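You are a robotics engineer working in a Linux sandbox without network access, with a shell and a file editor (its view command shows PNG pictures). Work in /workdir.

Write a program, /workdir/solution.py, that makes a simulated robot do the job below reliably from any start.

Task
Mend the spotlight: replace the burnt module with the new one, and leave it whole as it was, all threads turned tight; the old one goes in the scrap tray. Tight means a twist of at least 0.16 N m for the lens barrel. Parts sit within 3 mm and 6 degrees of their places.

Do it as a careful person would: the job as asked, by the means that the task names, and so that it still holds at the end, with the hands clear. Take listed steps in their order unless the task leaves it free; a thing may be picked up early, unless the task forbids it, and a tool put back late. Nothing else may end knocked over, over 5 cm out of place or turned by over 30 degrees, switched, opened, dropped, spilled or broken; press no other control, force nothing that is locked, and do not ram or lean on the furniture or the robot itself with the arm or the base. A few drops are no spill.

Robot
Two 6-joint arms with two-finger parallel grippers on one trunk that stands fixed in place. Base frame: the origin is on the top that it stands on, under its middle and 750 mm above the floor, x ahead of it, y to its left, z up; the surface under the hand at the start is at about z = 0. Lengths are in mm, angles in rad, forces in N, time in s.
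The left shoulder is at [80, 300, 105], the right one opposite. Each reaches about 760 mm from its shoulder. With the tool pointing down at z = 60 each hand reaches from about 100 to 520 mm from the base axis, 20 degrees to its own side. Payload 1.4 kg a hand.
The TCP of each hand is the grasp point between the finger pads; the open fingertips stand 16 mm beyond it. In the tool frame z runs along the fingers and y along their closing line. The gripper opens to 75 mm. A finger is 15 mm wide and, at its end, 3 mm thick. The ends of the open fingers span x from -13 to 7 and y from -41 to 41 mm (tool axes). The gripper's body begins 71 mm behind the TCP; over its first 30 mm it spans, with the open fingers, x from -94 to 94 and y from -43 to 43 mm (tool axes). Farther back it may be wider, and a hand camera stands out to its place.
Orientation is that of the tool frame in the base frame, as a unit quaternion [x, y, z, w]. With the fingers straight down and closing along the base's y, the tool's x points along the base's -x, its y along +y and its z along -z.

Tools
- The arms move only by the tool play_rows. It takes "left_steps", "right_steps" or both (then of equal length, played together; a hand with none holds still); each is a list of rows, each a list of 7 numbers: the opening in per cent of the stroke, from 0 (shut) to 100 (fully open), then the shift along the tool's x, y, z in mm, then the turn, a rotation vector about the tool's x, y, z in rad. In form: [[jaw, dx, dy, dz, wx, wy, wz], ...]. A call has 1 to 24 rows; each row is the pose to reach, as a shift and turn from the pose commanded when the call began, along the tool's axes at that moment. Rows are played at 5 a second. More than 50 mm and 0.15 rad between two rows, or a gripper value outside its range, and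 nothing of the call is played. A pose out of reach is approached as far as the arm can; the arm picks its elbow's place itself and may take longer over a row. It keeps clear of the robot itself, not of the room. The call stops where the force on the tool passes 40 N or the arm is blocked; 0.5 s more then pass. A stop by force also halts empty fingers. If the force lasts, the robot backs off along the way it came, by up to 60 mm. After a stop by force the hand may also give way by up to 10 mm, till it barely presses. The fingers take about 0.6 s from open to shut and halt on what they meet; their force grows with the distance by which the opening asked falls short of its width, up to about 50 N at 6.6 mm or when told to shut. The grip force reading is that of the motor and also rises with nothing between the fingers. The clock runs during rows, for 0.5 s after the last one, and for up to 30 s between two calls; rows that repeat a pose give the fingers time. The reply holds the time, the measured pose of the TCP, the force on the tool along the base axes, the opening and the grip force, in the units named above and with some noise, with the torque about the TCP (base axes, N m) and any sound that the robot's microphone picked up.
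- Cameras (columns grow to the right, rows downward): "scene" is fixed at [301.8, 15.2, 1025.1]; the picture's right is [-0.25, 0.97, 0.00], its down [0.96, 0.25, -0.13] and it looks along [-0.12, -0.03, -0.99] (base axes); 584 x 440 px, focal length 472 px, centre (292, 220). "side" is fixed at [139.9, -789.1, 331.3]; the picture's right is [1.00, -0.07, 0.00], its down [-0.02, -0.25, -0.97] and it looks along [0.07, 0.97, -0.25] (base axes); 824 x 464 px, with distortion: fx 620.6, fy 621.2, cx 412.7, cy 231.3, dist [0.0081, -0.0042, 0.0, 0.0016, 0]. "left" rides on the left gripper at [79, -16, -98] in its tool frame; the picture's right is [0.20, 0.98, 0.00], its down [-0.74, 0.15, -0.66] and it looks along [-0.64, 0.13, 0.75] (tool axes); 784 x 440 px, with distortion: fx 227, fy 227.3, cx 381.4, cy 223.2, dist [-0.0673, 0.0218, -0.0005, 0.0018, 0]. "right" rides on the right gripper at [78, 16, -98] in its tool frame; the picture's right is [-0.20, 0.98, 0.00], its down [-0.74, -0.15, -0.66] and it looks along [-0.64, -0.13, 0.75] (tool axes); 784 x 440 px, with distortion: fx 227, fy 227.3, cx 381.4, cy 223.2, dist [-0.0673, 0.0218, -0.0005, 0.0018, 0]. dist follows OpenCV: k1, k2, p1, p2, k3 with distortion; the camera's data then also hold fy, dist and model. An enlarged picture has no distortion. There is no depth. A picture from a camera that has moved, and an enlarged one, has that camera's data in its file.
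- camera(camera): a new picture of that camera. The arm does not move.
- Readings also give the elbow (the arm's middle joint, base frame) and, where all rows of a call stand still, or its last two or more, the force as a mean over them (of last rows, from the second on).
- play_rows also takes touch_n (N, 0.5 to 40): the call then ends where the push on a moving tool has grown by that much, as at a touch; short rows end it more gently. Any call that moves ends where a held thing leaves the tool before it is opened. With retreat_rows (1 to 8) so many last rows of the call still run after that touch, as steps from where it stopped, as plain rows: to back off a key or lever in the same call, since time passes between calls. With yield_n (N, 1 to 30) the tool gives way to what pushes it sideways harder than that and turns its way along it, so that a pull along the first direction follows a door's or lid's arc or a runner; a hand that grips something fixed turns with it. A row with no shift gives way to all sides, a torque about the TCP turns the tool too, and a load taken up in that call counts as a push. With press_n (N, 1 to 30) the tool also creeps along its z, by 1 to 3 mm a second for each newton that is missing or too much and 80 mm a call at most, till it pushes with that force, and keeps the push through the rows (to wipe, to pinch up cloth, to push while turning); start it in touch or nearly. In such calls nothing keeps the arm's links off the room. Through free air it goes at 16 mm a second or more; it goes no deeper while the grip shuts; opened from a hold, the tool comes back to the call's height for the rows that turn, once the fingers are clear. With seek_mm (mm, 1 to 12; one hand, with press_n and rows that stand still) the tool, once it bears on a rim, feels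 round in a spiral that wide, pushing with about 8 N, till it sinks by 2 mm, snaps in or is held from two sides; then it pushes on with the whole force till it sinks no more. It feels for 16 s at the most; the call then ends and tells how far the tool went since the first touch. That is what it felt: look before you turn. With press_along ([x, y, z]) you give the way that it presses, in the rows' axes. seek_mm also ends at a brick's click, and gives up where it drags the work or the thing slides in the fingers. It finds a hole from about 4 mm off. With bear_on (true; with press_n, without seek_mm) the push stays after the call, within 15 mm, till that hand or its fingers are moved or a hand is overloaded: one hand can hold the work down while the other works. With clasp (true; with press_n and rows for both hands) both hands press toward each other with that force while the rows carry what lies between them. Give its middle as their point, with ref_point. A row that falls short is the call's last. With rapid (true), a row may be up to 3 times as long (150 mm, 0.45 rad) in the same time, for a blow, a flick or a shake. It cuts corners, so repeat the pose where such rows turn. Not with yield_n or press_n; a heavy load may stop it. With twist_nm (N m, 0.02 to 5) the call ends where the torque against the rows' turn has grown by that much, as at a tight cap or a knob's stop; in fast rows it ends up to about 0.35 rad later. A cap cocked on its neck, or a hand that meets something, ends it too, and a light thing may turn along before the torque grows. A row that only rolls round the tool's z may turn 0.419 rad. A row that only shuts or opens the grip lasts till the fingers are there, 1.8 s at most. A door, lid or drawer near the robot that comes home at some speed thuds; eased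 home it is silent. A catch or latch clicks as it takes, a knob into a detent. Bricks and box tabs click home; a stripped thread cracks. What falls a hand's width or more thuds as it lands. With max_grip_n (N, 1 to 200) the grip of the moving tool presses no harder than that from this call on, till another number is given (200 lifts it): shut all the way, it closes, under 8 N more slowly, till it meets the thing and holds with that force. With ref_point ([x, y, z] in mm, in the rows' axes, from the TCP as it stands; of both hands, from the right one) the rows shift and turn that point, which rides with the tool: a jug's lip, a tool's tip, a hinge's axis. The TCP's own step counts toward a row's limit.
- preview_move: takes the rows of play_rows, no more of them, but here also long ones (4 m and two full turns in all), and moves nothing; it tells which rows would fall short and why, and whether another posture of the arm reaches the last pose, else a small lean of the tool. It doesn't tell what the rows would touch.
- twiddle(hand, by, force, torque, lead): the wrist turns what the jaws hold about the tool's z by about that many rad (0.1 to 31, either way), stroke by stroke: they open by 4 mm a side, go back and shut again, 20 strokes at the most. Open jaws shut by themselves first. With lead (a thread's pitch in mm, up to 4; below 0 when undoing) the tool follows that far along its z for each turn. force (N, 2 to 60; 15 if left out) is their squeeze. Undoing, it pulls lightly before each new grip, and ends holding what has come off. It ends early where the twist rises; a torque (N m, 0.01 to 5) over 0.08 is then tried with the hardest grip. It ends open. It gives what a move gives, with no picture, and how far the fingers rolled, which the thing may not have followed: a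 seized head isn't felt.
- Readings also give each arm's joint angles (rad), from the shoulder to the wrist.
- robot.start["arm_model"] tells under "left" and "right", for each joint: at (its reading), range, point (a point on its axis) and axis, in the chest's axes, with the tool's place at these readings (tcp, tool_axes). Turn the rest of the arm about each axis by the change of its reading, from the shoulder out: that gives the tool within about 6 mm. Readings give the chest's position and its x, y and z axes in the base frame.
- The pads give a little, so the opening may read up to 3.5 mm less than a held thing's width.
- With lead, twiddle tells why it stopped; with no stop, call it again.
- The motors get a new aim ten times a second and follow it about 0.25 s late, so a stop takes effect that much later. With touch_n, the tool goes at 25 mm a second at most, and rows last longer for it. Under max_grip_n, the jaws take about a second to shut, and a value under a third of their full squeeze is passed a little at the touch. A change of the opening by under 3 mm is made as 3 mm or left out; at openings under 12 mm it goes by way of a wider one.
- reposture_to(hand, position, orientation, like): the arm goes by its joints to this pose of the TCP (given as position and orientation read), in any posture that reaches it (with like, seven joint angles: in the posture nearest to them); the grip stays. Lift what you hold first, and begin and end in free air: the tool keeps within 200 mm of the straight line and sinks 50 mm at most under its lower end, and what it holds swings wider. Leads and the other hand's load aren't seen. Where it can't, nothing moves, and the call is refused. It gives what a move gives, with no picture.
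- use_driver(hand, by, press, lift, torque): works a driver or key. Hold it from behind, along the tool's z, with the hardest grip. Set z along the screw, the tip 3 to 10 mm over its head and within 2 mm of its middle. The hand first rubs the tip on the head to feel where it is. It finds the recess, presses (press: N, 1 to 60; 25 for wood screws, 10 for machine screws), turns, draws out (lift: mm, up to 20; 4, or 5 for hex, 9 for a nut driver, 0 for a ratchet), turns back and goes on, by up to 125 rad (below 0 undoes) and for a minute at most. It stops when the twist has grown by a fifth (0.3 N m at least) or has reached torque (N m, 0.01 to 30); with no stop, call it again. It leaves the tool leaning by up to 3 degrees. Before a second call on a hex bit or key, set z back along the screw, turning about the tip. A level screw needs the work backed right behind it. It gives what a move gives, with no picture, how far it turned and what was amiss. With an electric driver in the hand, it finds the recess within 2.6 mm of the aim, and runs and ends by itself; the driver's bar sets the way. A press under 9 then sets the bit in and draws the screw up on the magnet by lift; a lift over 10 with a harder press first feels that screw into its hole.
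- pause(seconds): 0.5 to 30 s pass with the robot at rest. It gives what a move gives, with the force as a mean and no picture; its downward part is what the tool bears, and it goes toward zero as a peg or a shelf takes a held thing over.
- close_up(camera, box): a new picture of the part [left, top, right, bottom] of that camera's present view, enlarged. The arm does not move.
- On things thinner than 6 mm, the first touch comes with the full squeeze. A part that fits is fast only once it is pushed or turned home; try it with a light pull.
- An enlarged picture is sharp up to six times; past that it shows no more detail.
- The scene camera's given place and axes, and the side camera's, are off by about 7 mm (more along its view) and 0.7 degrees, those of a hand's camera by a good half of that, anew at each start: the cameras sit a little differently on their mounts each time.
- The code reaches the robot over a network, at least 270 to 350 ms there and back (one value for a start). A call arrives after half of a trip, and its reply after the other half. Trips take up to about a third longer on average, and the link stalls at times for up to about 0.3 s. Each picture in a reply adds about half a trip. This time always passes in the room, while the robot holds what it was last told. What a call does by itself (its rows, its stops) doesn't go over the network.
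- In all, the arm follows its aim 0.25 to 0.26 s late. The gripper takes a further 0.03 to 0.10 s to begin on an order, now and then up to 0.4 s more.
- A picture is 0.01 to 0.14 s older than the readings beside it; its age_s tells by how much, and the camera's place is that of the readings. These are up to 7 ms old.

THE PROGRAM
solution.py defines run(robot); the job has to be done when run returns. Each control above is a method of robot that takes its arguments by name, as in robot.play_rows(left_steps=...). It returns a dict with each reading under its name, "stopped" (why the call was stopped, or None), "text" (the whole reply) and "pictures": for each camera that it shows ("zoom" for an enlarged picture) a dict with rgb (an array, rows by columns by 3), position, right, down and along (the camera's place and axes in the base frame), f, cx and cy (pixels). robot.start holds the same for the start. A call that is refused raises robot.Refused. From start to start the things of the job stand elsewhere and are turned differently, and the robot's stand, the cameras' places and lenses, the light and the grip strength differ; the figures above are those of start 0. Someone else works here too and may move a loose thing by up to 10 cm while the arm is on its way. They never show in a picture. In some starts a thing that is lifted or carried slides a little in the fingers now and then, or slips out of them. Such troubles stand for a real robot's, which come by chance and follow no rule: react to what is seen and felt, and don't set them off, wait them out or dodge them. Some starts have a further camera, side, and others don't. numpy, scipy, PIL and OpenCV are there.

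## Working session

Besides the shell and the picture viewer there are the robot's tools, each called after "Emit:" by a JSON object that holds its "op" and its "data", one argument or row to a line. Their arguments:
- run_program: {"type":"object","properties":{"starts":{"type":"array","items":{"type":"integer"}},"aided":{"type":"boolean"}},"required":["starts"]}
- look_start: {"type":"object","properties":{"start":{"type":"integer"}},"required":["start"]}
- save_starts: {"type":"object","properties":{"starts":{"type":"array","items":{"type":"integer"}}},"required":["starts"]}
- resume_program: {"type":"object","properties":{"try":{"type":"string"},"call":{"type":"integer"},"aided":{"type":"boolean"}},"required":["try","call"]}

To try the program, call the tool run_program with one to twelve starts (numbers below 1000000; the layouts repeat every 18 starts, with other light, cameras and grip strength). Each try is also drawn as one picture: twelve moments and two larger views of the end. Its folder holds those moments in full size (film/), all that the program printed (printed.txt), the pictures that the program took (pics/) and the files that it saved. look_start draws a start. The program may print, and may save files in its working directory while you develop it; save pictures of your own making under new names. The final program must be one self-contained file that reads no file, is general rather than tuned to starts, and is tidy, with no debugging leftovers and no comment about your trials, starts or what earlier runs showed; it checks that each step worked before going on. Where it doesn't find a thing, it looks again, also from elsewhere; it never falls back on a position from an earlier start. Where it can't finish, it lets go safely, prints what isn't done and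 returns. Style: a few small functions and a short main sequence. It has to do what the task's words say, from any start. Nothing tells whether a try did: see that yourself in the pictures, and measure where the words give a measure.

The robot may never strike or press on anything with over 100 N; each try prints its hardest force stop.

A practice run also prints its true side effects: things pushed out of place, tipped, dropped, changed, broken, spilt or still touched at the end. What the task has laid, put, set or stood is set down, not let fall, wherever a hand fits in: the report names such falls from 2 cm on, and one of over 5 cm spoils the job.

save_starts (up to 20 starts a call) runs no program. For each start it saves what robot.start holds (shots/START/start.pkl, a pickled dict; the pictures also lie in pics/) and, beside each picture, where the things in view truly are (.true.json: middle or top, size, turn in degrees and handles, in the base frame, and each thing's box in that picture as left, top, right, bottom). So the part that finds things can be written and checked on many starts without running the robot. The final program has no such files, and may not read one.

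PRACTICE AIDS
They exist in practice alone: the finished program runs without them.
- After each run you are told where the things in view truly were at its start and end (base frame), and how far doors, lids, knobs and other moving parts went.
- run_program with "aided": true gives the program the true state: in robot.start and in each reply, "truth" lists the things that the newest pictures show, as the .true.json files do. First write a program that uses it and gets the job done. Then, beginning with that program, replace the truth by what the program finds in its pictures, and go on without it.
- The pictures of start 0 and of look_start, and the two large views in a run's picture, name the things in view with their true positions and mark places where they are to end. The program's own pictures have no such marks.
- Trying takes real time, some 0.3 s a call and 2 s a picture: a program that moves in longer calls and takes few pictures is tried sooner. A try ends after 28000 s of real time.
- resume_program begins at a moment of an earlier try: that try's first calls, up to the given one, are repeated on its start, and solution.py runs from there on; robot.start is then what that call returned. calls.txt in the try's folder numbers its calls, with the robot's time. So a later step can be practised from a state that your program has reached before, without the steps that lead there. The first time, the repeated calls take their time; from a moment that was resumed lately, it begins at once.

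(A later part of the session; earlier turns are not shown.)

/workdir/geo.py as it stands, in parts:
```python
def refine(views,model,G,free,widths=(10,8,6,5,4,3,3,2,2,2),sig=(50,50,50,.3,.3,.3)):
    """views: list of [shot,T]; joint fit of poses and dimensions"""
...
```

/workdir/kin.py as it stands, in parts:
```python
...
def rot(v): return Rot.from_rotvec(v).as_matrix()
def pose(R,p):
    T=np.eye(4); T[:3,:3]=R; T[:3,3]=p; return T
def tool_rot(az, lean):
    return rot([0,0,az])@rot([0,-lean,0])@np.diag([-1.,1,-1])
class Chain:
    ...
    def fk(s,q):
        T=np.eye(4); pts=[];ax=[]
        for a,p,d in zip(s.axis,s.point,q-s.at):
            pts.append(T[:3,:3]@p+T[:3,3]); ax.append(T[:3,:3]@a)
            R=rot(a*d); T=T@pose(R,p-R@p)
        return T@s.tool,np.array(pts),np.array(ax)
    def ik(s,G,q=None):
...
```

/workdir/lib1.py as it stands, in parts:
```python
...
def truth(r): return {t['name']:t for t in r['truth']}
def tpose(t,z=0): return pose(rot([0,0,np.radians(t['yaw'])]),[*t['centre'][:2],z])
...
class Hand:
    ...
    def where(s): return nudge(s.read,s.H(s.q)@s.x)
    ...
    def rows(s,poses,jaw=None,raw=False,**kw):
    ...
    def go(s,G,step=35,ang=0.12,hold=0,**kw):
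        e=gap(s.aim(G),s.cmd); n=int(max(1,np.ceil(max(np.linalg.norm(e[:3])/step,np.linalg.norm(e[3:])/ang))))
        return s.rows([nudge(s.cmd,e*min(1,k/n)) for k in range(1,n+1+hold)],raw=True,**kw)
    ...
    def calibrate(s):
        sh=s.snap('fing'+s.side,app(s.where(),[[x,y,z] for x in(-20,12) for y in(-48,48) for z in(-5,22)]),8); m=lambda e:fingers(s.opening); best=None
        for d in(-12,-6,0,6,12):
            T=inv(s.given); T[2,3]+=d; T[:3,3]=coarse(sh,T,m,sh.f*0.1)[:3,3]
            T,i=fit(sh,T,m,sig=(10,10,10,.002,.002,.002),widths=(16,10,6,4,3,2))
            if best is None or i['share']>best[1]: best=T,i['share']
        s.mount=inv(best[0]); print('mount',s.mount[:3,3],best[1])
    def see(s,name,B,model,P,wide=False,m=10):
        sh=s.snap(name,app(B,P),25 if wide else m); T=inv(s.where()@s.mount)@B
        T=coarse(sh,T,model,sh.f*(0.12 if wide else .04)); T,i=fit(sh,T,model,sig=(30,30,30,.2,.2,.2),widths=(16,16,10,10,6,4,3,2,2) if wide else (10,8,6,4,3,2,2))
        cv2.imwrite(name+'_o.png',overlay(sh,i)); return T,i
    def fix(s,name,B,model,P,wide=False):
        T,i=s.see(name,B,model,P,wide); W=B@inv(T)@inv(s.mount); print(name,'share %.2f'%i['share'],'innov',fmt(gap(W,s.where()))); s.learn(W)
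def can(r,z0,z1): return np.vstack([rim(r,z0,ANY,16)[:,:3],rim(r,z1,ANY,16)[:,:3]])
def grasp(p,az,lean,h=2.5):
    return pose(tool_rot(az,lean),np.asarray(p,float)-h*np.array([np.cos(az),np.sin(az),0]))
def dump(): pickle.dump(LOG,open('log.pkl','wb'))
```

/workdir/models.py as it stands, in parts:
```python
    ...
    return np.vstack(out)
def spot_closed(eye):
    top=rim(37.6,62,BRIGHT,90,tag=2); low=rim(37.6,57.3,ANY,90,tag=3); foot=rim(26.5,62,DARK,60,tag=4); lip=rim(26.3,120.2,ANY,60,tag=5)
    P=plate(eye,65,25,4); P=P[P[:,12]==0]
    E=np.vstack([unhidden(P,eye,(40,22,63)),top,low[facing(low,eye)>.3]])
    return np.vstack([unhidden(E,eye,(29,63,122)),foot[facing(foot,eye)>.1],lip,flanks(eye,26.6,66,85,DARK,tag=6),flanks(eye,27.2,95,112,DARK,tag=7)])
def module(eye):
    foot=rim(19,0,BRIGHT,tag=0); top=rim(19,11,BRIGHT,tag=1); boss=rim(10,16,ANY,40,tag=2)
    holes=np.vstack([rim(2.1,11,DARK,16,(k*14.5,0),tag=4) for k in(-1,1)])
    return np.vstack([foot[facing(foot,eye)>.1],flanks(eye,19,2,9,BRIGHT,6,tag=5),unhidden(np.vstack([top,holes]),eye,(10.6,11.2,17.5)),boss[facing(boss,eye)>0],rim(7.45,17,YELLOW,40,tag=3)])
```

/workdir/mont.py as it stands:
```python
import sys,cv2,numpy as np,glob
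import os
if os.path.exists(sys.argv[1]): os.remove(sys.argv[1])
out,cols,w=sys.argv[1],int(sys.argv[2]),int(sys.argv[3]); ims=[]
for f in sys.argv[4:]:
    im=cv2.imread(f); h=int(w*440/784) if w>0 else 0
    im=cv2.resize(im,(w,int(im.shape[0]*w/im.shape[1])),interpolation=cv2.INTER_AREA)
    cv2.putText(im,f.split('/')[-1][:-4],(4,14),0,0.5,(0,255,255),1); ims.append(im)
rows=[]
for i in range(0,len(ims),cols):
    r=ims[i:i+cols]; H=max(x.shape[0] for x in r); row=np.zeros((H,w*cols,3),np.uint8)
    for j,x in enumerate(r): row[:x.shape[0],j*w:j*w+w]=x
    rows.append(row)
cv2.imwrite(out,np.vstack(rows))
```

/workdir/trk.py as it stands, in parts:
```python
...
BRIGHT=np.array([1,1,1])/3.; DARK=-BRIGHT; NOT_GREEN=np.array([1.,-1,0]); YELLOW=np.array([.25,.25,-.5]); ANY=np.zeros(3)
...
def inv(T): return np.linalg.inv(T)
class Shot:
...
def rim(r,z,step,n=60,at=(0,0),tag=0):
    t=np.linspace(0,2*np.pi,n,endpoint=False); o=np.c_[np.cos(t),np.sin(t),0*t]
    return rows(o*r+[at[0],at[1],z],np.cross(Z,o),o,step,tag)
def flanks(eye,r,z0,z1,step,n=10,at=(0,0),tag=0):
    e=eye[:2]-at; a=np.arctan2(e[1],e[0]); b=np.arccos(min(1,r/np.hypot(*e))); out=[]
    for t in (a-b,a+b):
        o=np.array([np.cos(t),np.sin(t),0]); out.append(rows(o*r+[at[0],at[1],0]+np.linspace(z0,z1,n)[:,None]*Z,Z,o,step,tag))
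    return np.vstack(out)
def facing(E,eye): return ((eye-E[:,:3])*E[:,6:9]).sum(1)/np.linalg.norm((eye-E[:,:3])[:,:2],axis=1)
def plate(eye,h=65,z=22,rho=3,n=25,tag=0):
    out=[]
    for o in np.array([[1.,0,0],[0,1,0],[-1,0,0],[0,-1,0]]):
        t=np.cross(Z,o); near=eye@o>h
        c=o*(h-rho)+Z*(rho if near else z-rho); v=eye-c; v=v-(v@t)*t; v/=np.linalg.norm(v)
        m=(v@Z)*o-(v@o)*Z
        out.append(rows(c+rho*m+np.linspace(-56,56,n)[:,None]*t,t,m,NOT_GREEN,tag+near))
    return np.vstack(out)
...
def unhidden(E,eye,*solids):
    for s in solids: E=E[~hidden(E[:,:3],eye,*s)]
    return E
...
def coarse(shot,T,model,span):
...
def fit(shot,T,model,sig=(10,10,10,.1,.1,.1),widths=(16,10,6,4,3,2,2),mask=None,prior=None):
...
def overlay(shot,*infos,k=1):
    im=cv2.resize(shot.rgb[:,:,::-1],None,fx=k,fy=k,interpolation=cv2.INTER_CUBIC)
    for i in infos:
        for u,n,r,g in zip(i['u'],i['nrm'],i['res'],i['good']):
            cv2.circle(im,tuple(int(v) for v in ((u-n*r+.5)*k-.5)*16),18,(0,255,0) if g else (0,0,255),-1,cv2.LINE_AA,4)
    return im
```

View /workdir/v/a.png

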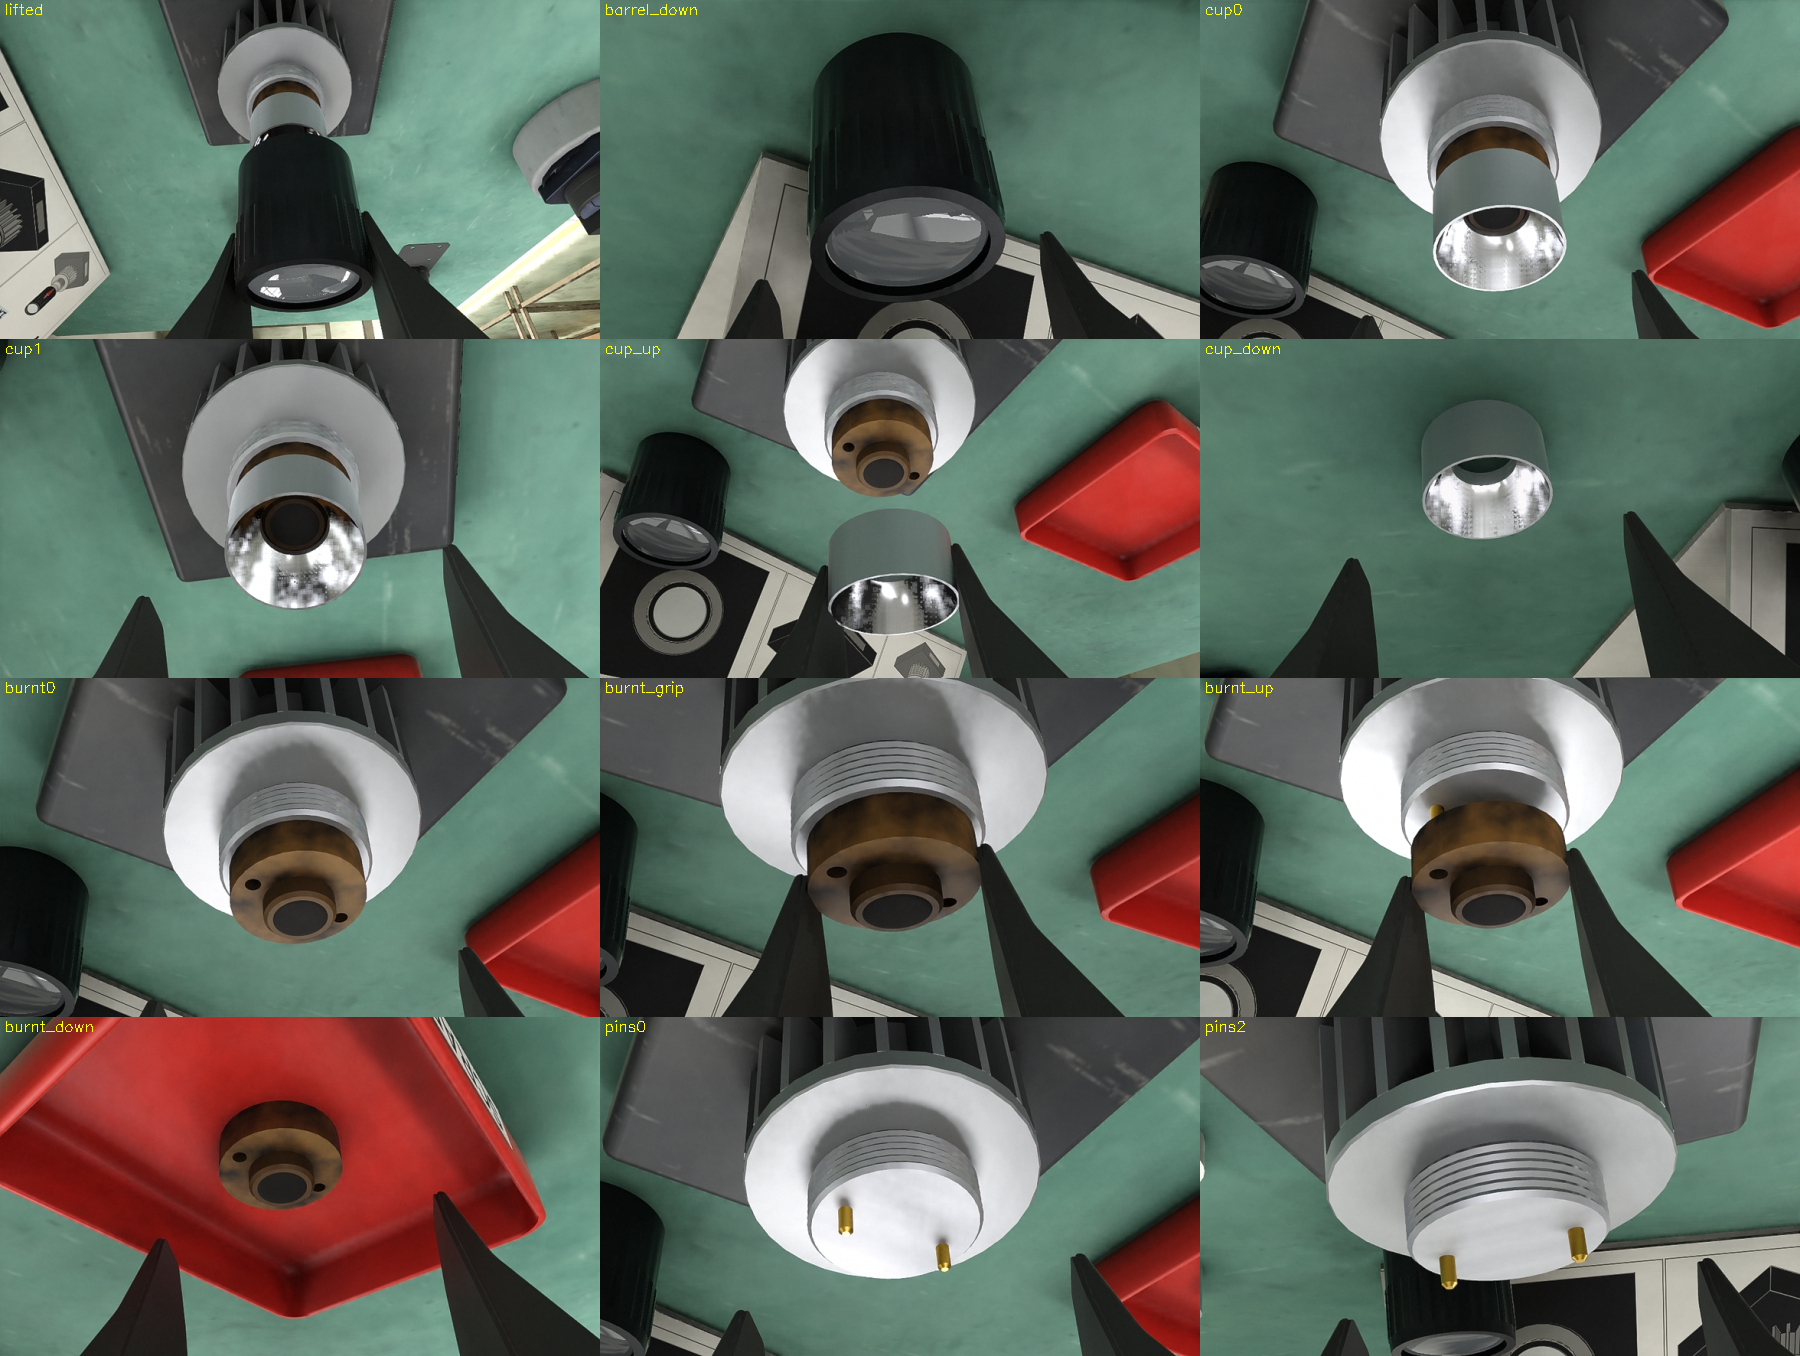

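```bash
cd /workdir; cat > t8.py <<'EOF'
exec(open('kin.py').read()); exec(open('trk.py').read()); exec(open('geo.py').read()); exec(open('models.py').read()); import pickle,glob
np.set_printoptions(suppress=True,linewidth=200,precision=2)
L=pickle.load(open('runs/008_start6/log.pkl','rb'))
B=pose(rot([0,0,np.radians(-87)]),[264,-79,0])
G=dict(h=65,z=25,rho=4,rf=37.6,zf=62,rfs=37.6,zfs=61.5,zf0=57.3,rn=21,zn=74,rn2=22,zn2=73,rp=1.7,dp=14.5,zp=81,rt=.8,rc=20,zc0=85,zc=107,rm=19,zm=85)
BRASS=np.array([.5,0,-.5])
def model(eye,G,kind):
    top=rim(G['rf'],G['zf'],BRIGHT,96,tag=2); side=rim(G['rfs'],G['zfs'],ANY,96,tag=8); low=rim(G['rfs'],G['zf0'],ANY,96,tag=3)
    P=plate(eye,G['h'],G['z'],G['rho']); P=P[P[:,12]==0]
    E=[unhidden(P,eye,(40,22,63)),top[facing(top,eye)<0],side[facing(side,eye)>.2],low[facing(low,eye)>.3]]
    E=[unhidden(np.vstack(E),eye,(23,63,{'pins':75,'burnt':88,'cup':108}[kind]))]
    n=rim(G['rn'],G['zn'],ANY,60,tag=4); n2=rim(G['rn2'],G['zn2'],ANY,60,tag=5); E+=[n[facing(n,eye)>0],n2[facing(n2,eye)>0],flanks(eye,G['rn2'],63,72,ANY,6,tag=9)]
    if kind=='pins':
        for k in(-1,1):
            at=np.array([k*G['dp'],0]); f=rim(G['rp'],G['zn'],BRASS,16,at,tag=11); t=rim(G['rt'],G['zp'],BRASS,16,at,tag=12)
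            E+=[flanks(eye,G['rp'],75,79,BRASS,8,at,tag=10),f[facing(f,eye)>.2],t[facing(t,eye)<-.3]]
    if kind=='burnt':
        f=rim(G['rm'],74,BRASS,60,tag=13); t=rim(G['rm'],G['zm'],BRASS,60,tag=14); E+=[f[facing(f,eye)>.1],unhidden(t[facing(t,eye)<-.1],eye,(10.6,85.2,92)),flanks(eye,G['rm'],75,84,BRASS,6,tag=15),rim(7.45,91,-BRASS,30,tag=16)]
        E+=[unhidden(np.vstack([rim(2.1,85,DARK,16,(k*14.5,0),tag=17) for k in(-1,1)]),eye,(10.6,85.2,92))]
    if kind=='cup':
        f=rim(G['rc'],G['zc0'],ANY,60,tag=18); E+=[f[facing(f,eye)>.1],rim(G['rc'],G['zc'],BRIGHT,60,tag=19),flanks(eye,G['rc'],87,105,ANY,8,tag=20)]
    return np.vstack(E)
V=[];N=[]
for e in L:
    k=e['name'].rstrip('w0123')
    if k not in('pins','burnt','cup'): continue
    s=Shot(e['pic']); m=lambda x:model(x,G,k); T=coarse(s,inv(e['cam'])@B,m,s.f*.04); T,i=fit(s,T,m,widths=(10,10,8)); V.append([s,T,k]); N.append(e)
I=refine(V,model,G,['z','rho','rf','zf','rfs','zfs','zf0','rn','zn','rn2','zn2','rp','dp','zp','rc','zc0','zc'],widths=(8,8,6,6,6,5,5,4,4,3,3,3,2,2,2,2))
for e,(s,T,_),i in zip(N,V,I):
    D=B@inv(T); print(e['name'],i['share'].round(2),i['rms'].round(2),D[:3,3]-e['cam'][:3,3],np.degrees(Rot.from_matrix(D[:3,:3]@e['cam'][:3,:3].T).as_rotvec()),' '.join('%d:%.1f'%(t,np.median(i['res'][i['E'][:,12]==t])) for t in np.unique(i['E'][:,12])))
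    cv2.imwrite('v/o_%s.png'%e['name'],overlay(s,i,k=2))
EOF
python3 t8.py; python3 mont.py v/a.png 1 1400 v/o_pins0.png v/o_pins2.png
```

```text
{'h': 65, 'z': 26.0, 'rho': 4.52, 'rf': 37.69, 'zf': 62.18, 'rfs': 37.97, 'zfs': 61.79, 'zf0': 57.18, 'rn': 21.01, 'zn': 74.38, 'rn2': 22.03, 'zn2': 73.36, 'rp': 1.63, 'dp': 14.54, 'zp': 81.51, 'rt': 0.8, 'rc': 20.13, 'zc0': 85.19, 'zc': 107.54, 'rm': 19, 'zm': 85}
sd {'z': 0.11, 'rho': 0.16, 'rf': 0.02, 'zf': 0.03, 'rfs': 0.02, 'zfs': 0.03, 'zf0': 0.03, 'rn': 0.01, 'zn': 0.02, 'rn2': 0.01, 'zn2': 0.02, 'rp': 0.01, 'dp': 0.01, 'zp': 0.03, 'rc': 0.01, 'zc0': 0.03, 'zc': 0.03}
cup0 0.98 0.34 [-1.31  1.46  1.51] [-0.3  -0.36 -0.67] 0:0.1 2:-0.0 3:0.1 4:-0.0 5:-0.1 8:0.1 9:0.1 18:0.0 19:-0.0 20:-0.5
cupw0 0.93 0.28 [-1.17  1.42  1.58] [-0.31 -0.33 -0.62] 0:-0.1 2:-0.0 3:-0.0 4:-0.1 5:-0.0 8:-0.1 9:0.1 18:0.0 19:0.1 20:-0.3
cup1 0.82 0.44 [-0.4   3.29  0.18] [ 0.1  -0.18 -0.6 ] 0:-0.0 2:0.4 3:-0.1 4:-0.2 5:-0.1 8:-0.0 9:-0.0 18:0.4 19:-1.7 20:0.0
cupw1 0.81 0.36 [-0.35  3.41  0.28] [ 0.08 -0.18 -0.58] 0:-0.0 2:0.3 3:-0.0 4:-0.1 5:-0.0 8:-0.1 9:-0.4 18:0.2 19:-0.5 20:0.0
cup2 0.96 0.47 [-2.27  0.43  0.95] [-0.45  0.12 -0.26] 0:-0.0 2:-0.3 3:-0.0 4:0.2 5:0.2 8:0.1 9:-0.2 18:-0.3 19:0.1 20:-0.3
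cup3 0.96 0.33 [-2.32  2.87  1.71] [-0.35 -0.45 -0.45] 0:0.1 2:-0.0 3:0.1 4:-0.1 5:0.1 8:0.0 9:0.2 18:0.0 19:-0.1 20:-0.0
burnt0 0.96 0.42 [-1.    0.76  1.35] [-0.12 -0.35 -0.46] 0:0.0 2:-0.3 3:0.1 4:0.0 5:-0.0 8:0.1 9:0.0 13:-0.1 14:0.2 15:-0.6 16:0.1 17:-0.1
burntw0 0.91 0.32 [-1.08  0.72  1.28] [-0.1  -0.4  -0.44] 0:-0.0 2:-0.1 3:0.1 4:-0.0 5:0.0 8:-1.1 9:0.0 13:-0.4 14:0.1 15:-0.6 16:-0.0 17:-0.2
burnt1 0.93 0.48 [0.19 2.29 0.22] [ 0.29 -0.   -0.44] 0:0.0 2:0.5 3:-0.0 4:-0.3 5:-0.2 8:-0.1 9:-0.5 13:0.1 14:-0.1 15:-0.2 16:0.3 17:-0.0
burntw1 0.94 0.38 [0.07 2.33 0.19] [ 0.29 -0.01 -0.5 ] 0:-0.0 2:0.4 3:0.0 4:-0.2 5:-0.0 8:-0.1 9:-0.3 13:-0.8 14:-0.1 15:-0.4 16:0.1 17:-0.2
burnt2 0.71 0.38 [-2.14  0.31  1.31] [-0.33  0.23 -0.36] 0:-0.0 2:-0.1 3:-0.0 4:-0.0 5:0.2 8:0.0 9:-0.0 13:-1.7 14:0.4 15:-0.5 16:-0.1 17:-0.1
burnt3 0.96 0.39 [-1.63  1.87  1.58] [-0.28 -0.39 -0.25] 0:0.0 2:-0.2 3:0.1 4:-0.0 5:0.0 8:0.1 9:-0.0 13:0.1 14:0.1 15:-0.6 16:0.1 17:-0.1
pins0 0.99 0.35 [-1.38  0.82  1.26] [-0.2  -0.35 -0.15] 0:-0.0 2:-0.1 3:-0.1 4:0.1 5:-0.1 8:0.0 9:0.0 10:0.1 11:0.1 12:0.3
pinsw0 0.9 0.31 [-1.27  0.57  1.33] [-0.16 -0.35 -0.09] 0:-0.1 2:-0.0 3:0.0 4:0.1 5:-0.0 8:-0.5 9:0.0 10:-0.1 11:-0.5 12:-2.4
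pins1 0.9 0.41 [-0.21  1.94 -0.5 ] [ 0.43 -0.15 -0.47] 0:0.0 2:0.3 3:-0.3 4:0.0 5:0.0 8:-0.3 9:-0.7 10:-0.2 11:0.4 12:0.2
pinsw1 0.94 0.32 [-0.3   1.93 -0.45] [ 0.43 -0.14 -0.56] 0:-0.0 2:0.1 3:-0.0 4:-0.0 5:0.1 8:-0.0 9:-0.1 10:-0.2 11:-0.0 12:0.3
pins2 0.98 0.31 [-1.99  0.32  1.58] [-0.33  0.29 -0.46] 0:0.1 2:-0.0 3:-0.1 4:0.1 5:0.0 8:0.1 9:-0.0 10:0.2 11:-0.0 12:-0.2
pins3 0.98 0.34 [-1.55  1.22  1.55] [-0.18 -0.37 -0.18] 0:0.1 2:-0.1 3:-0.0 4:0.1 5:0.0 8:0.0 9:0.1 10:-0.0 11:0.0 12:0.3
```

View /workdir/v/a.png

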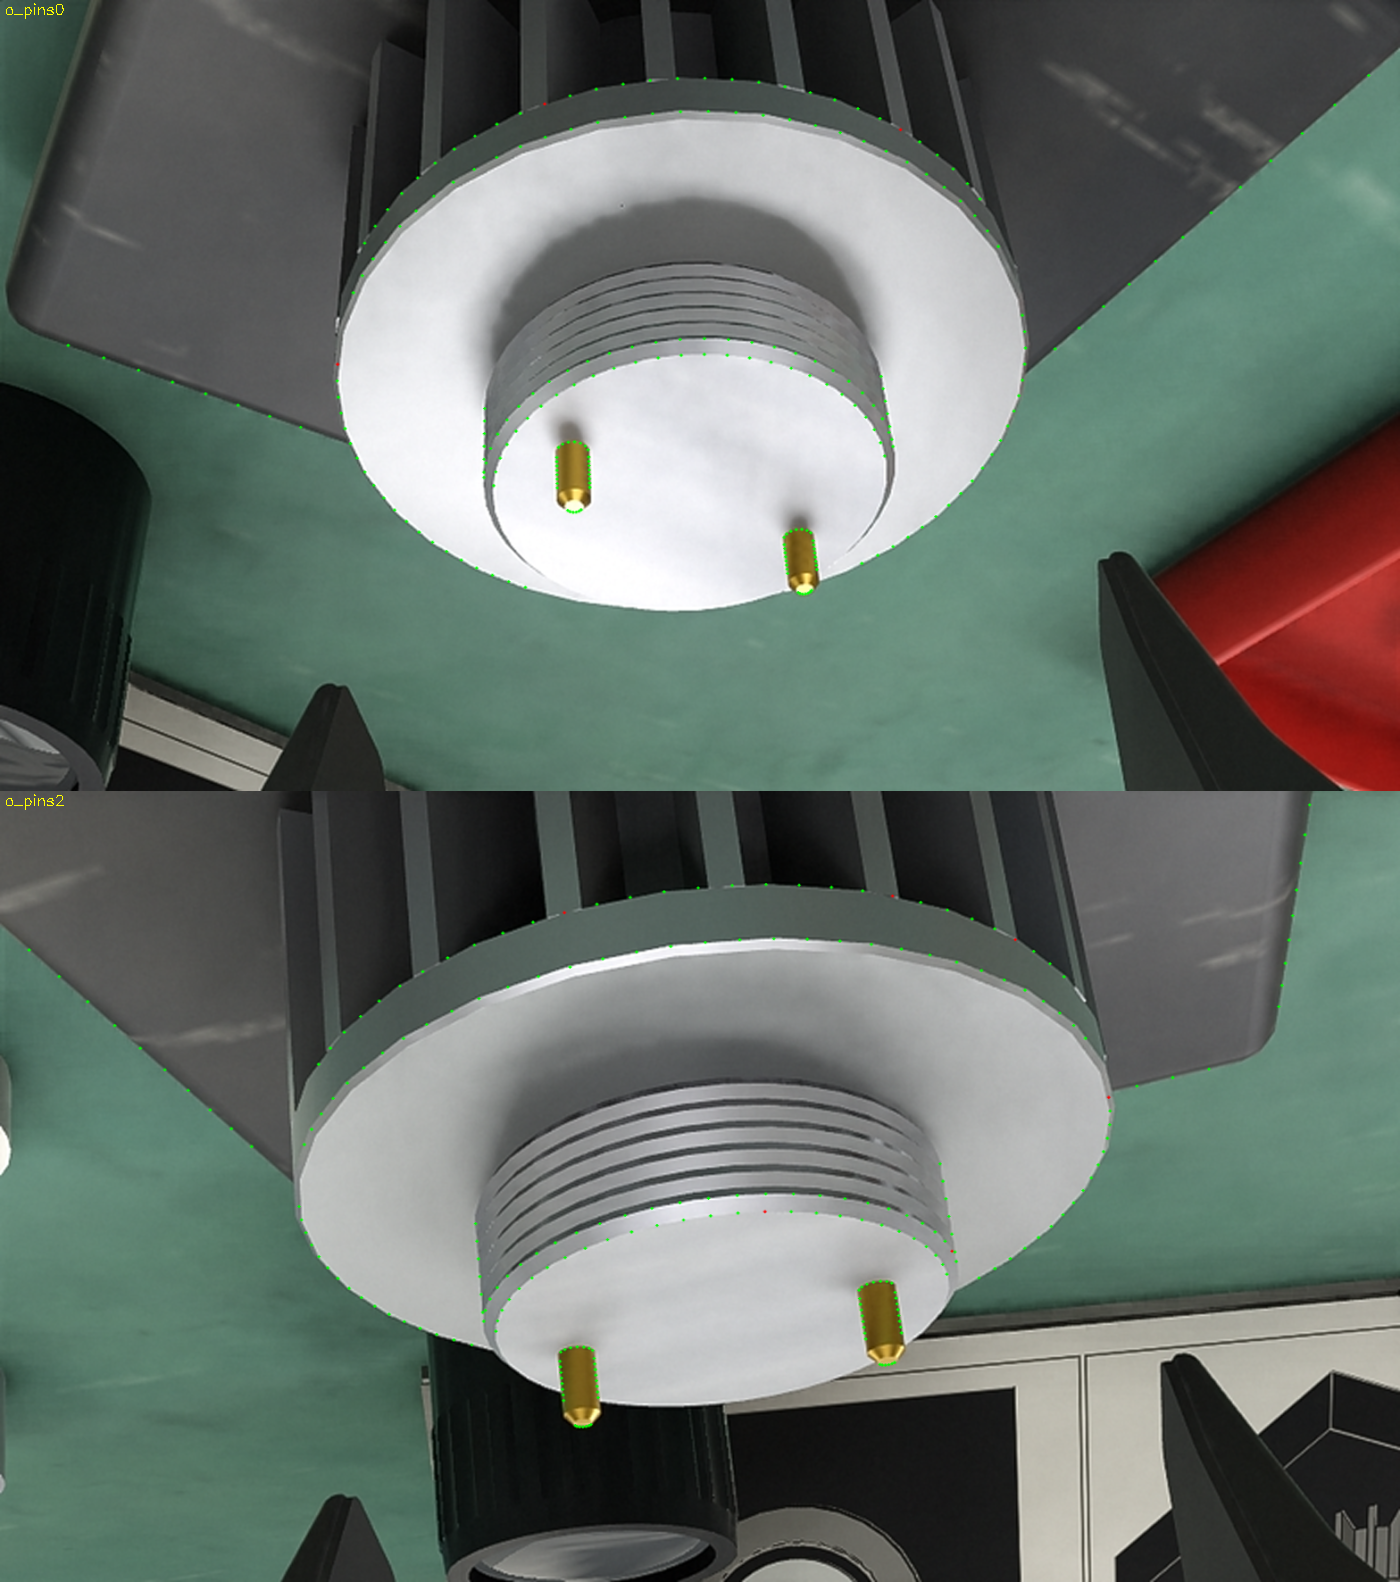

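```bash
cd /workdir; python3 - <<'EOF'
s=open('models.py').read()
a=s.index('def spot_closed'); b=s.index('def module')
s=s[:a]+'''def body(eye,top):
    far=rim(37.6,61.9,BRIGHT,96,tag=2); side=rim(37.85,61.5,ANY,96,tag=8); low=rim(37.85,57,ANY,96,tag=3)
    P=plate(eye,65,25.8,4.5); P=P[P[:,12]==0]
    return unhidden(np.vstack([unhidden(P,eye,(40,22,63)),far[facing(far,eye)<0],side[facing(side,eye)>.2],low[facing(low,eye)>.3]]),eye,top)
def spot_closed(eye):
    foot=rim(26.6,62,DARK,60,tag=4); lip=rim(26.45,120.3,ANY,60,tag=5)
    return np.vstack([body(eye,(29,63,122)),foot[facing(foot,eye)>.1],lip,flanks(eye,26.7,66,85,DARK,tag=6),flanks(eye,27.3,95,112,DARK,tag=7)])
'''+s[b:]
open('models.py','w').write(s)
EOF
cat > e6.py <<'EOF'
def run(robot):
    B=tpose(truth(robot.start)['spotlight body']); S=B[:3,3]
    a=Hand(robot,'right'); a.calibrate(); az=np.arctan2(*(S-a.base)[1::-1]); L=np.radians(20)
    a.go(pose(tool_rot(0,L),a.where()[:3,3]+[-40,0,70]))
    P=np.vstack([can(70,20,25),can(28,62,120)])
    a.go(grasp(S+[0,0,155],az+.3,L),hold=2); a.fix('h',B,spot_closed,P,True)
    q0=a.chain.ik(a.cmd,a.q); D=[]
    for j in range(6):
        for k in [1,2,3,2,1,0,-1,-2,-3,-2,-1,0]:
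            q=q0.copy(); q[j]+=k*(0.006 if j<3 else 0.012)
            a.rows([a.chain.fk(q)[0]]*3,raw=True); r0=a.read.copy()
            T,i=a.see('x',B,spot_closed,P); W=B@inv(T)@inv(a.mount)
            D.append((j,k,q-q0,a.chain.ik(r0,q0)-q0,a.chain.ik(a.read,q0)-q0,a.chain.ik(W,q0)-q0,a.force))
    pickle.dump(D,open('d.pkl','wb'))
EOF
cat kin.py trk.py models.py lib1.py e6.py > solution.py
```

```text
(no output)
```

Emit:
{"op": "run_program", "data": {
  "starts": [6,13],
  "aided": true
}}

```text
start 6: the program ran to its end; ended at 155 s after 148 calls; force stops 0; side effects: none; picture: runs/009_start6/film.png
truly, at the start (base frame, mm): spotlight body middle [264.0, -79.0, 41.0], turned -87.0 degrees; new module middle [294.0, -197.0, 9.0], turned -170.0 degrees; reflector cup middle [264.0, -79.0, 96.0], turned -87.0 degrees; lens barrel middle [264.0, -79.0, 91.0], turned -87.0 degrees; burnt module middle [264.0, -79.0, 83.0], turned -87.0 degrees; scrap top [255.0, 140.0, 4.0], turned -87.0 degrees; scrap tray middle [255.0, 140.0, 14.0], turned -87.0 degrees; leaflet middle [565.0, 14.0, 133.0], turned -104.0 degrees; blue tote middle [625.0, -550.0, 50.0], turned -91.0 degrees
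truly, at the end (base frame, mm): spotlight body middle [264.0, -79.0, 41.0], turned -87.0 degrees; new module middle [294.0, -197.0, 9.0], turned -170.0 degrees; reflector cup middle [264.0, -79.0, 96.0], turned -87.0 degrees; lens barrel middle [264.0, -79.0, 91.0], turned -87.0 degrees; burnt module middle [264.0, -79.0, 83.0], turned -87.0 degrees; scrap top [255.0, 140.0, 4.0], turned -87.0 degrees; scrap tray middle [255.0, 140.0, 14.0], turned -87.0 degrees; leaflet middle [565.0, 14.0, 133.0], turned -104.0 degrees
mount [ 89.85  15.46 -98.93] 0.7857142857142857
h share 0.99 innov [4.6 4.3 1.6] [-0.8 -3.   4.2]

start 13: the program ran to its end; ended at 146 s after 148 calls; force stops 0; side effects: none; picture: runs/009_start13/film.png
truly, at the start (base frame, mm): spotlight body middle [303.0, -106.0, 41.0], turned -71.0 degrees; new module middle [451.0, -112.0, 9.0], turned -143.0 degrees; reflector cup middle [303.0, -106.0, 96.0], turned -71.0 degrees; lens barrel middle [303.0, -106.0, 91.0], turned -71.0 degrees; burnt module middle [303.0, -106.0, 83.0], turned -71.0 degrees; scrap top [305.0, 90.0, 4.0], turned -87.0 degrees; scrap tray middle [305.0, 90.0, 14.0], turned -87.0 degrees; leaflet middle [640.0, -152.0, 133.0], turned -94.0 degrees; blue tote middle [675.0, -600.0, 50.0], turned -91.0 degrees
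truly, at the end (base frame, mm): spotlight body middle [303.0, -106.0, 41.0], turned -71.0 degrees; new module middle [451.0, -112.0, 9.0], turned -143.0 degrees; reflector cup middle [303.0, -106.0, 96.0], turned -71.0 degrees; lens barrel middle [303.0, -106.0, 91.0], turned -71.0 degrees; burnt module middle [303.0, -106.0, 83.0], turned -71.0 degrees; scrap top [305.0, 90.0, 4.0], turned -87.0 degrees; scrap tray middle [305.0, 90.0, 14.0], turned -87.0 degrees; leaflet middle [640.0, -152.0, 133.0], turned -94.0 degrees
mount [ 75.26  15.52 -91.93] 0.8095238095238095
h share 0.98 innov [-3.4  3.8  1.6] [ 1.1 -0.4  0.3]
```

```bash
cd /workdir; python3 -c "
import pickle,numpy as np
np.set_printoptions(suppress=True,linewidth=200,precision=1,formatter={'float':lambda x:'%6.1f'%x})
for s in (6,13):
    D=pickle.load(open(f'runs/009_start{s}/d.pkl','rb'))
    for j in range(6):
        R=[d for d in D if d[0]==j]
        print(s,j,'cmd ',np.array([d[2][j] for d in R])*1e3)
        print('     read',np.array([d[4][j] for d in R])*1e3)
        t=np.array([d[5][j]-d[4][j] for d in R])*1e3
        print('     t-r ',t-t.mean(), 'late',(np.abs([d[4][j]-d[3][j] for d in R]).max()*1e3).round(1))
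"
```

```text
6 0 cmd  [   6.0   12.0   18.0   12.0    6.0    0.0   -6.0  -12.0  -18.0  -12.0   -6.0    0.0]
     read [   4.6    9.1   17.2   13.4   11.4    6.3   -1.1   -5.3  -11.2   -9.9   -5.4   -0.1]
     t-r  [  -2.4   -2.4   -2.2    2.0    3.5    3.5    3.2    1.3    1.6    0.3   -3.9   -4.5] late 3.8
6 1 cmd  [   6.0   12.0   18.0   12.0    6.0    0.0   -6.0  -12.0  -18.0  -12.0   -6.0    0.0]
     read [  -2.9    6.8    6.7    6.9    6.5    6.4    4.2   -0.7  -10.6  -10.1   -9.5   -9.4]
     t-r  [  -0.9   -0.1   -0.0    0.1    0.4    0.3    0.9    0.5    0.3   -0.1   -0.7   -0.7] late 4.9
6 2 cmd  [   6.0   12.0   18.0   12.0    6.0    0.0   -6.0  -12.0  -18.0  -12.0   -6.0    0.0]
     read [   3.2    7.6   17.4   15.4   13.6    8.1    4.9   -5.6   -7.7   -8.1   -8.0   -5.2]
     t-r  [  -0.7   -0.1   -0.3    1.6    0.7   -0.6   -0.8    0.0    0.6    0.5    0.4   -1.3] late 4.4
6 3 cmd  [  12.0   24.0   36.0   24.0   12.0    0.0  -12.0  -24.0  -36.0  -24.0  -12.0    0.0]
     read [   8.1   17.4   30.6   29.6   23.7   15.3    0.6  -14.0  -25.1  -25.8  -21.0   -7.6]
     t-r  [   0.9   -0.9   -2.1   -1.3   -1.2    1.9    1.1    1.1   -0.0   -0.3    0.5    0.4] late 3.3
6 4 cmd  [  12.0   24.0   36.0   24.0   12.0    0.0  -12.0  -24.0  -36.0  -24.0  -12.0    0.0]
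     read [   2.7   12.5   28.2   22.6   20.2    5.7   -7.3  -22.8  -22.3  -22.4  -19.7   -9.5]
     t-r  [  -1.1   -1.5   -2.0    0.6    0.1    1.0    0.8    1.7    1.6    0.9   -0.5   -1.5] late 3.0
6 5 cmd  [  12.0   24.0   36.0   24.0   12.0    0.0  -12.0  -24.0  -36.0  -24.0  -12.0    0.0]
     read [   3.6   15.5   24.0   23.1   17.5   13.7   -5.3  -14.3  -24.7  -24.2  -18.4   -8.4]
     t-r  [  -2.6    2.9    3.3    4.4    5.4   -1.7   -0.8   -1.8   -1.7   -2.1   -2.6   -2.7] late 4.5
13 0 cmd  [   6.0   12.0   18.0   12.0    6.0    0.0   -6.0  -12.0  -18.0  -12.0   -6.0    0.0]
     read [  -0.0    0.9    8.3    6.1    3.6   -2.6   -6.3  -16.5  -21.5  -17.6  -16.0   -9.8]
     t-r  [  -2.6   -2.6   -1.8    0.2    2.5    3.3    2.7    3.2    2.4   -1.4   -3.1   -2.8] late 4.5
13 1 cmd  [   6.0   12.0   18.0   12.0    6.0    0.0   -6.0  -12.0  -18.0  -12.0   -6.0    0.0]
     read [   2.8    2.9   13.5   13.2   13.5    7.3    7.0    2.7   -6.0   -6.2   -5.8   -5.4]
     t-r  [  -0.5   -0.5   -0.0    0.4    0.1    1.0    0.8    0.2   -0.4    0.1   -0.4   -0.9] late 1.7
13 2 cmd  [   6.0   12.0   18.0   12.0    6.0    0.0   -6.0  -12.0  -18.0  -12.0   -6.0    0.0]
     read [   2.5    3.0    6.1    6.1    5.1    3.9    2.1   -3.4  -12.6  -11.7  -11.3   -6.4]
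     t-r  [   0.3    0.4   -0.3    0.0    0.5    0.6   -0.7    0.3    0.5   -0.7   -0.8   -0.1] late 3.8
13 3 cmd  [  12.0   24.0   36.0   24.0   12.0    0.0  -12.0  -24.0  -36.0  -24.0  -12.0    0.0]
     read [   1.7   14.7   27.0   25.8   15.2    5.1   -2.7  -18.1  -25.9  -25.7  -19.9  -14.2]
     t-r  [   0.3   -0.6   -0.2    0.0    0.4   -0.1    0.1    0.0    0.5   -0.1   -0.1   -0.3] late 4.9
13 4 cmd  [  12.0   24.0   36.0   24.0   12.0    0.0  -12.0  -24.0  -36.0  -24.0  -12.0    0.0]
     read [   5.9   12.7   22.4   20.9   19.1    9.0   -5.5  -12.2  -29.9  -28.9  -22.0  -14.4]
     t-r  [  -1.4   -1.5   -1.9   -0.4    0.8    1.2    1.2    1.5    1.2    0.3   -0.3   -1.0] late 1.6
13 5 cmd  [  12.0   24.0   36.0   24.0   12.0    0.0  -12.0  -24.0  -36.0  -24.0  -12.0    0.0]
     read [  -2.3   11.2   19.0   17.0   13.8   -0.2  -11.2  -24.6  -35.7  -30.7  -28.7  -11.5]
     t-r  [  -0.5   -1.1   -0.1    0.8    0.2    0.7    0.8    1.5    0.8   -0.7   -1.2   -1.3] late 5.0
```

```bash
cd /workdir; ls; python3 -c "
import pickle,numpy as np
np.set_printoptions(suppress=True,linewidth=200,precision=1,formatter={'float':lambda x:'%5.1f'%x})
D=pickle.load(open('runs/009_start6/d.pkl','rb'))
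for d in D[:26]: print(d[0],'%2d'%d[1],'end',d[3]*1e3,'pic',d[4]*1e3,'true-read',(d[5]-d[4]-D[0][5]+D[0][4])*1e3)
"
```

```text
e1.py
e2.py
e3.py
e4.py
e5.py
e6.py
geo.py
kin.py
lib0.py
lib1.py
models.py
mont.py
pics
runs
shots
solution.py
start0
t1.py
t2.py
t3.py
t4.py
t5.py
t6.py
t7.py
t8.py
trk.py
v
vis0.py
0  1 end [  1.6  -4.4   6.2   7.0   7.1   9.5] pic [  4.6  -8.5   9.6   6.9   6.4  13.0] true-read [  0.0   0.0   0.0   0.0   0.0   0.0]
0  2 end [  6.3  -4.9   7.7   5.5   5.6   7.2] pic [  9.1  -8.6   9.5   6.9   5.4   9.0] true-read [ -0.0   0.1  -0.1  -0.3   0.0   0.2]
0  3 end [ 14.4  -5.3   7.0   5.8   4.8   6.4] pic [ 17.2  -8.8   9.6   6.5   5.0   9.7] true-read [  0.2   0.2  -0.3  -0.1   0.5  -0.2]
0  2 end [ 10.8  -4.7   6.3   6.8   5.6   2.7] pic [ 13.4  -8.4   9.0   6.6   4.0   5.2] true-read [  4.3   0.2  -0.3  -0.2   1.3   1.6]
0  1 end [  8.0  -6.3   8.2   4.1   3.5   2.0] pic [ 11.4  -8.6   9.1   6.2   4.3   6.1] true-read [  5.8   0.5  -0.8   0.2   0.3  -0.0]
0  0 end [  3.7  -4.6   6.4   4.8   4.7   2.0] pic [  6.3  -8.0   8.9   5.8   4.0   5.4] true-read [  5.8  -0.0  -1.1   0.7   0.8   0.4]
0 -1 end [ -4.9  -5.1   5.9   4.4   3.6   1.0] pic [ -1.1  -7.3   6.9   6.8   3.9   5.3] true-read [  5.5  -0.9   0.7  -0.3   0.7   0.7]
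0 -2 end [ -7.9  -4.2   5.8   4.2   5.3   2.1] pic [ -5.3  -7.3   6.5   7.0   4.1   4.9] true-read [  3.7  -0.1  -0.6   1.4  -4.0  -5.7]
0 -3 end [-13.4  -3.4   4.2   5.1   4.7   4.1] pic [-11.2  -6.6   6.6   6.2   3.9   4.4] true-read [  4.0  -0.6  -1.1   2.2  -4.1  -5.6]
0 -2 end [-13.1  -4.6   5.4   2.8   2.9   2.0] pic [ -9.9  -6.5   6.5   4.7   4.0   4.9] true-read [  2.6  -0.9  -0.9   2.0  -4.3  -6.4]
0 -1 end [ -7.7  -1.8   3.1   4.4   5.3   2.3] pic [ -5.4  -6.8   7.3   4.6   4.9   5.0] true-read [ -1.6   0.6  -2.1   2.3  -4.9  -6.0]
0  0 end [ -2.6  -4.1   5.6  -0.3   5.4   3.2] pic [ -0.1  -6.5   6.7   2.2   4.3   5.5] true-read [ -2.1   0.3  -1.7   2.5  -4.9  -7.1]
1  1 end [ -2.3  -0.6   5.0   0.4   2.4   2.1] pic [  0.0  -2.9   6.1   2.9   1.1   4.6] true-read [ -1.9  -0.4  -1.0   1.5  -4.7  -6.7]
1  2 end [ -3.6   8.9   5.0   1.2   1.5   1.4] pic [ -0.1   6.8   5.0   5.1   1.2   4.1] true-read [ -1.6   0.4  -1.7   1.9  -4.6  -5.8]
1  3 end [ -3.6   8.9   5.0   1.2   1.5   1.4] pic [ -0.1   6.7   5.0   5.1   1.2   4.0] true-read [ -1.4   0.4  -1.7   1.7  -4.4  -5.6]
1  2 end [ -3.4   9.2   4.3   1.6   1.6   1.6] pic [  0.2   6.9   4.8   5.0   1.2   4.2] true-read [ -1.9   0.5  -2.0   2.0  -4.8  -5.8]
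1  1 end [ -3.4  11.4   1.2   4.5   1.1   1.6] pic [ -0.5   6.5   4.5   5.0   0.2   3.6] true-read [ -0.9   0.9  -1.8   1.7  -3.9  -5.3]
1  0 end [ -2.6   9.4   3.1   2.4   1.6   1.3] pic [  0.7   6.4   4.1   4.9   1.1   3.9] true-read [ -2.0   0.8  -1.5   1.8  -5.0  -5.9]
1 -1 end [ -2.8   7.4   1.6   3.9   2.0   1.2] pic [ -0.7   4.2   3.2   5.9   0.4   3.4] true-read [ -0.3   1.3  -0.9   1.0  -4.1  -5.2]
1 -2 end [ -3.4   2.5   1.7   2.5   1.5   1.1] pic [ -0.5  -0.7   3.2   5.3   0.1   3.6] true-read [ -0.5   1.0  -0.7   1.2  -4.1  -6.0]
1 -3 end [ -1.7  -6.4   0.3   4.3   1.4  -0.7] pic [  1.3 -10.6   3.5   4.7   1.3   3.3] true-read [ -1.2   0.8  -1.4   2.0  -4.7  -5.6]
1 -2 end [ -2.8  -6.3   0.2   4.4   1.6   1.0] pic [ -0.5 -10.1   3.0   4.9   0.1   3.8] true-read [  0.5   0.4  -1.4   2.1  -3.9  -6.1]
1 -1 end [ -1.4  -6.1   0.5   3.8   1.5  -0.4] pic [  1.4  -9.5   3.0   4.7   0.7   3.5] true-read [ -1.3  -0.3  -1.4   2.2  -4.8  -6.4]
1  0 end [ -2.4  -6.2   1.0   1.1  -0.2  -0.9] pic [  1.1  -9.4   3.2   2.6   0.7   3.3] true-read [ -0.8  -0.2  -1.6   2.3  -4.5  -5.6]
2  1 end [ -1.8  -4.3   0.4   2.2   1.9   1.9] pic [  1.2  -8.0   3.2   3.0   1.0   3.9] true-read [ -0.9  -0.1  -1.7   2.2  -4.8  -6.2]
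2  2 end [ -0.4  -5.5   6.8   1.1   3.2   2.9] pic [  1.4  -7.0   7.6   2.7   0.8   4.1] true-read [ -1.0  -1.0  -1.1   2.2  -4.6  -6.3]
```

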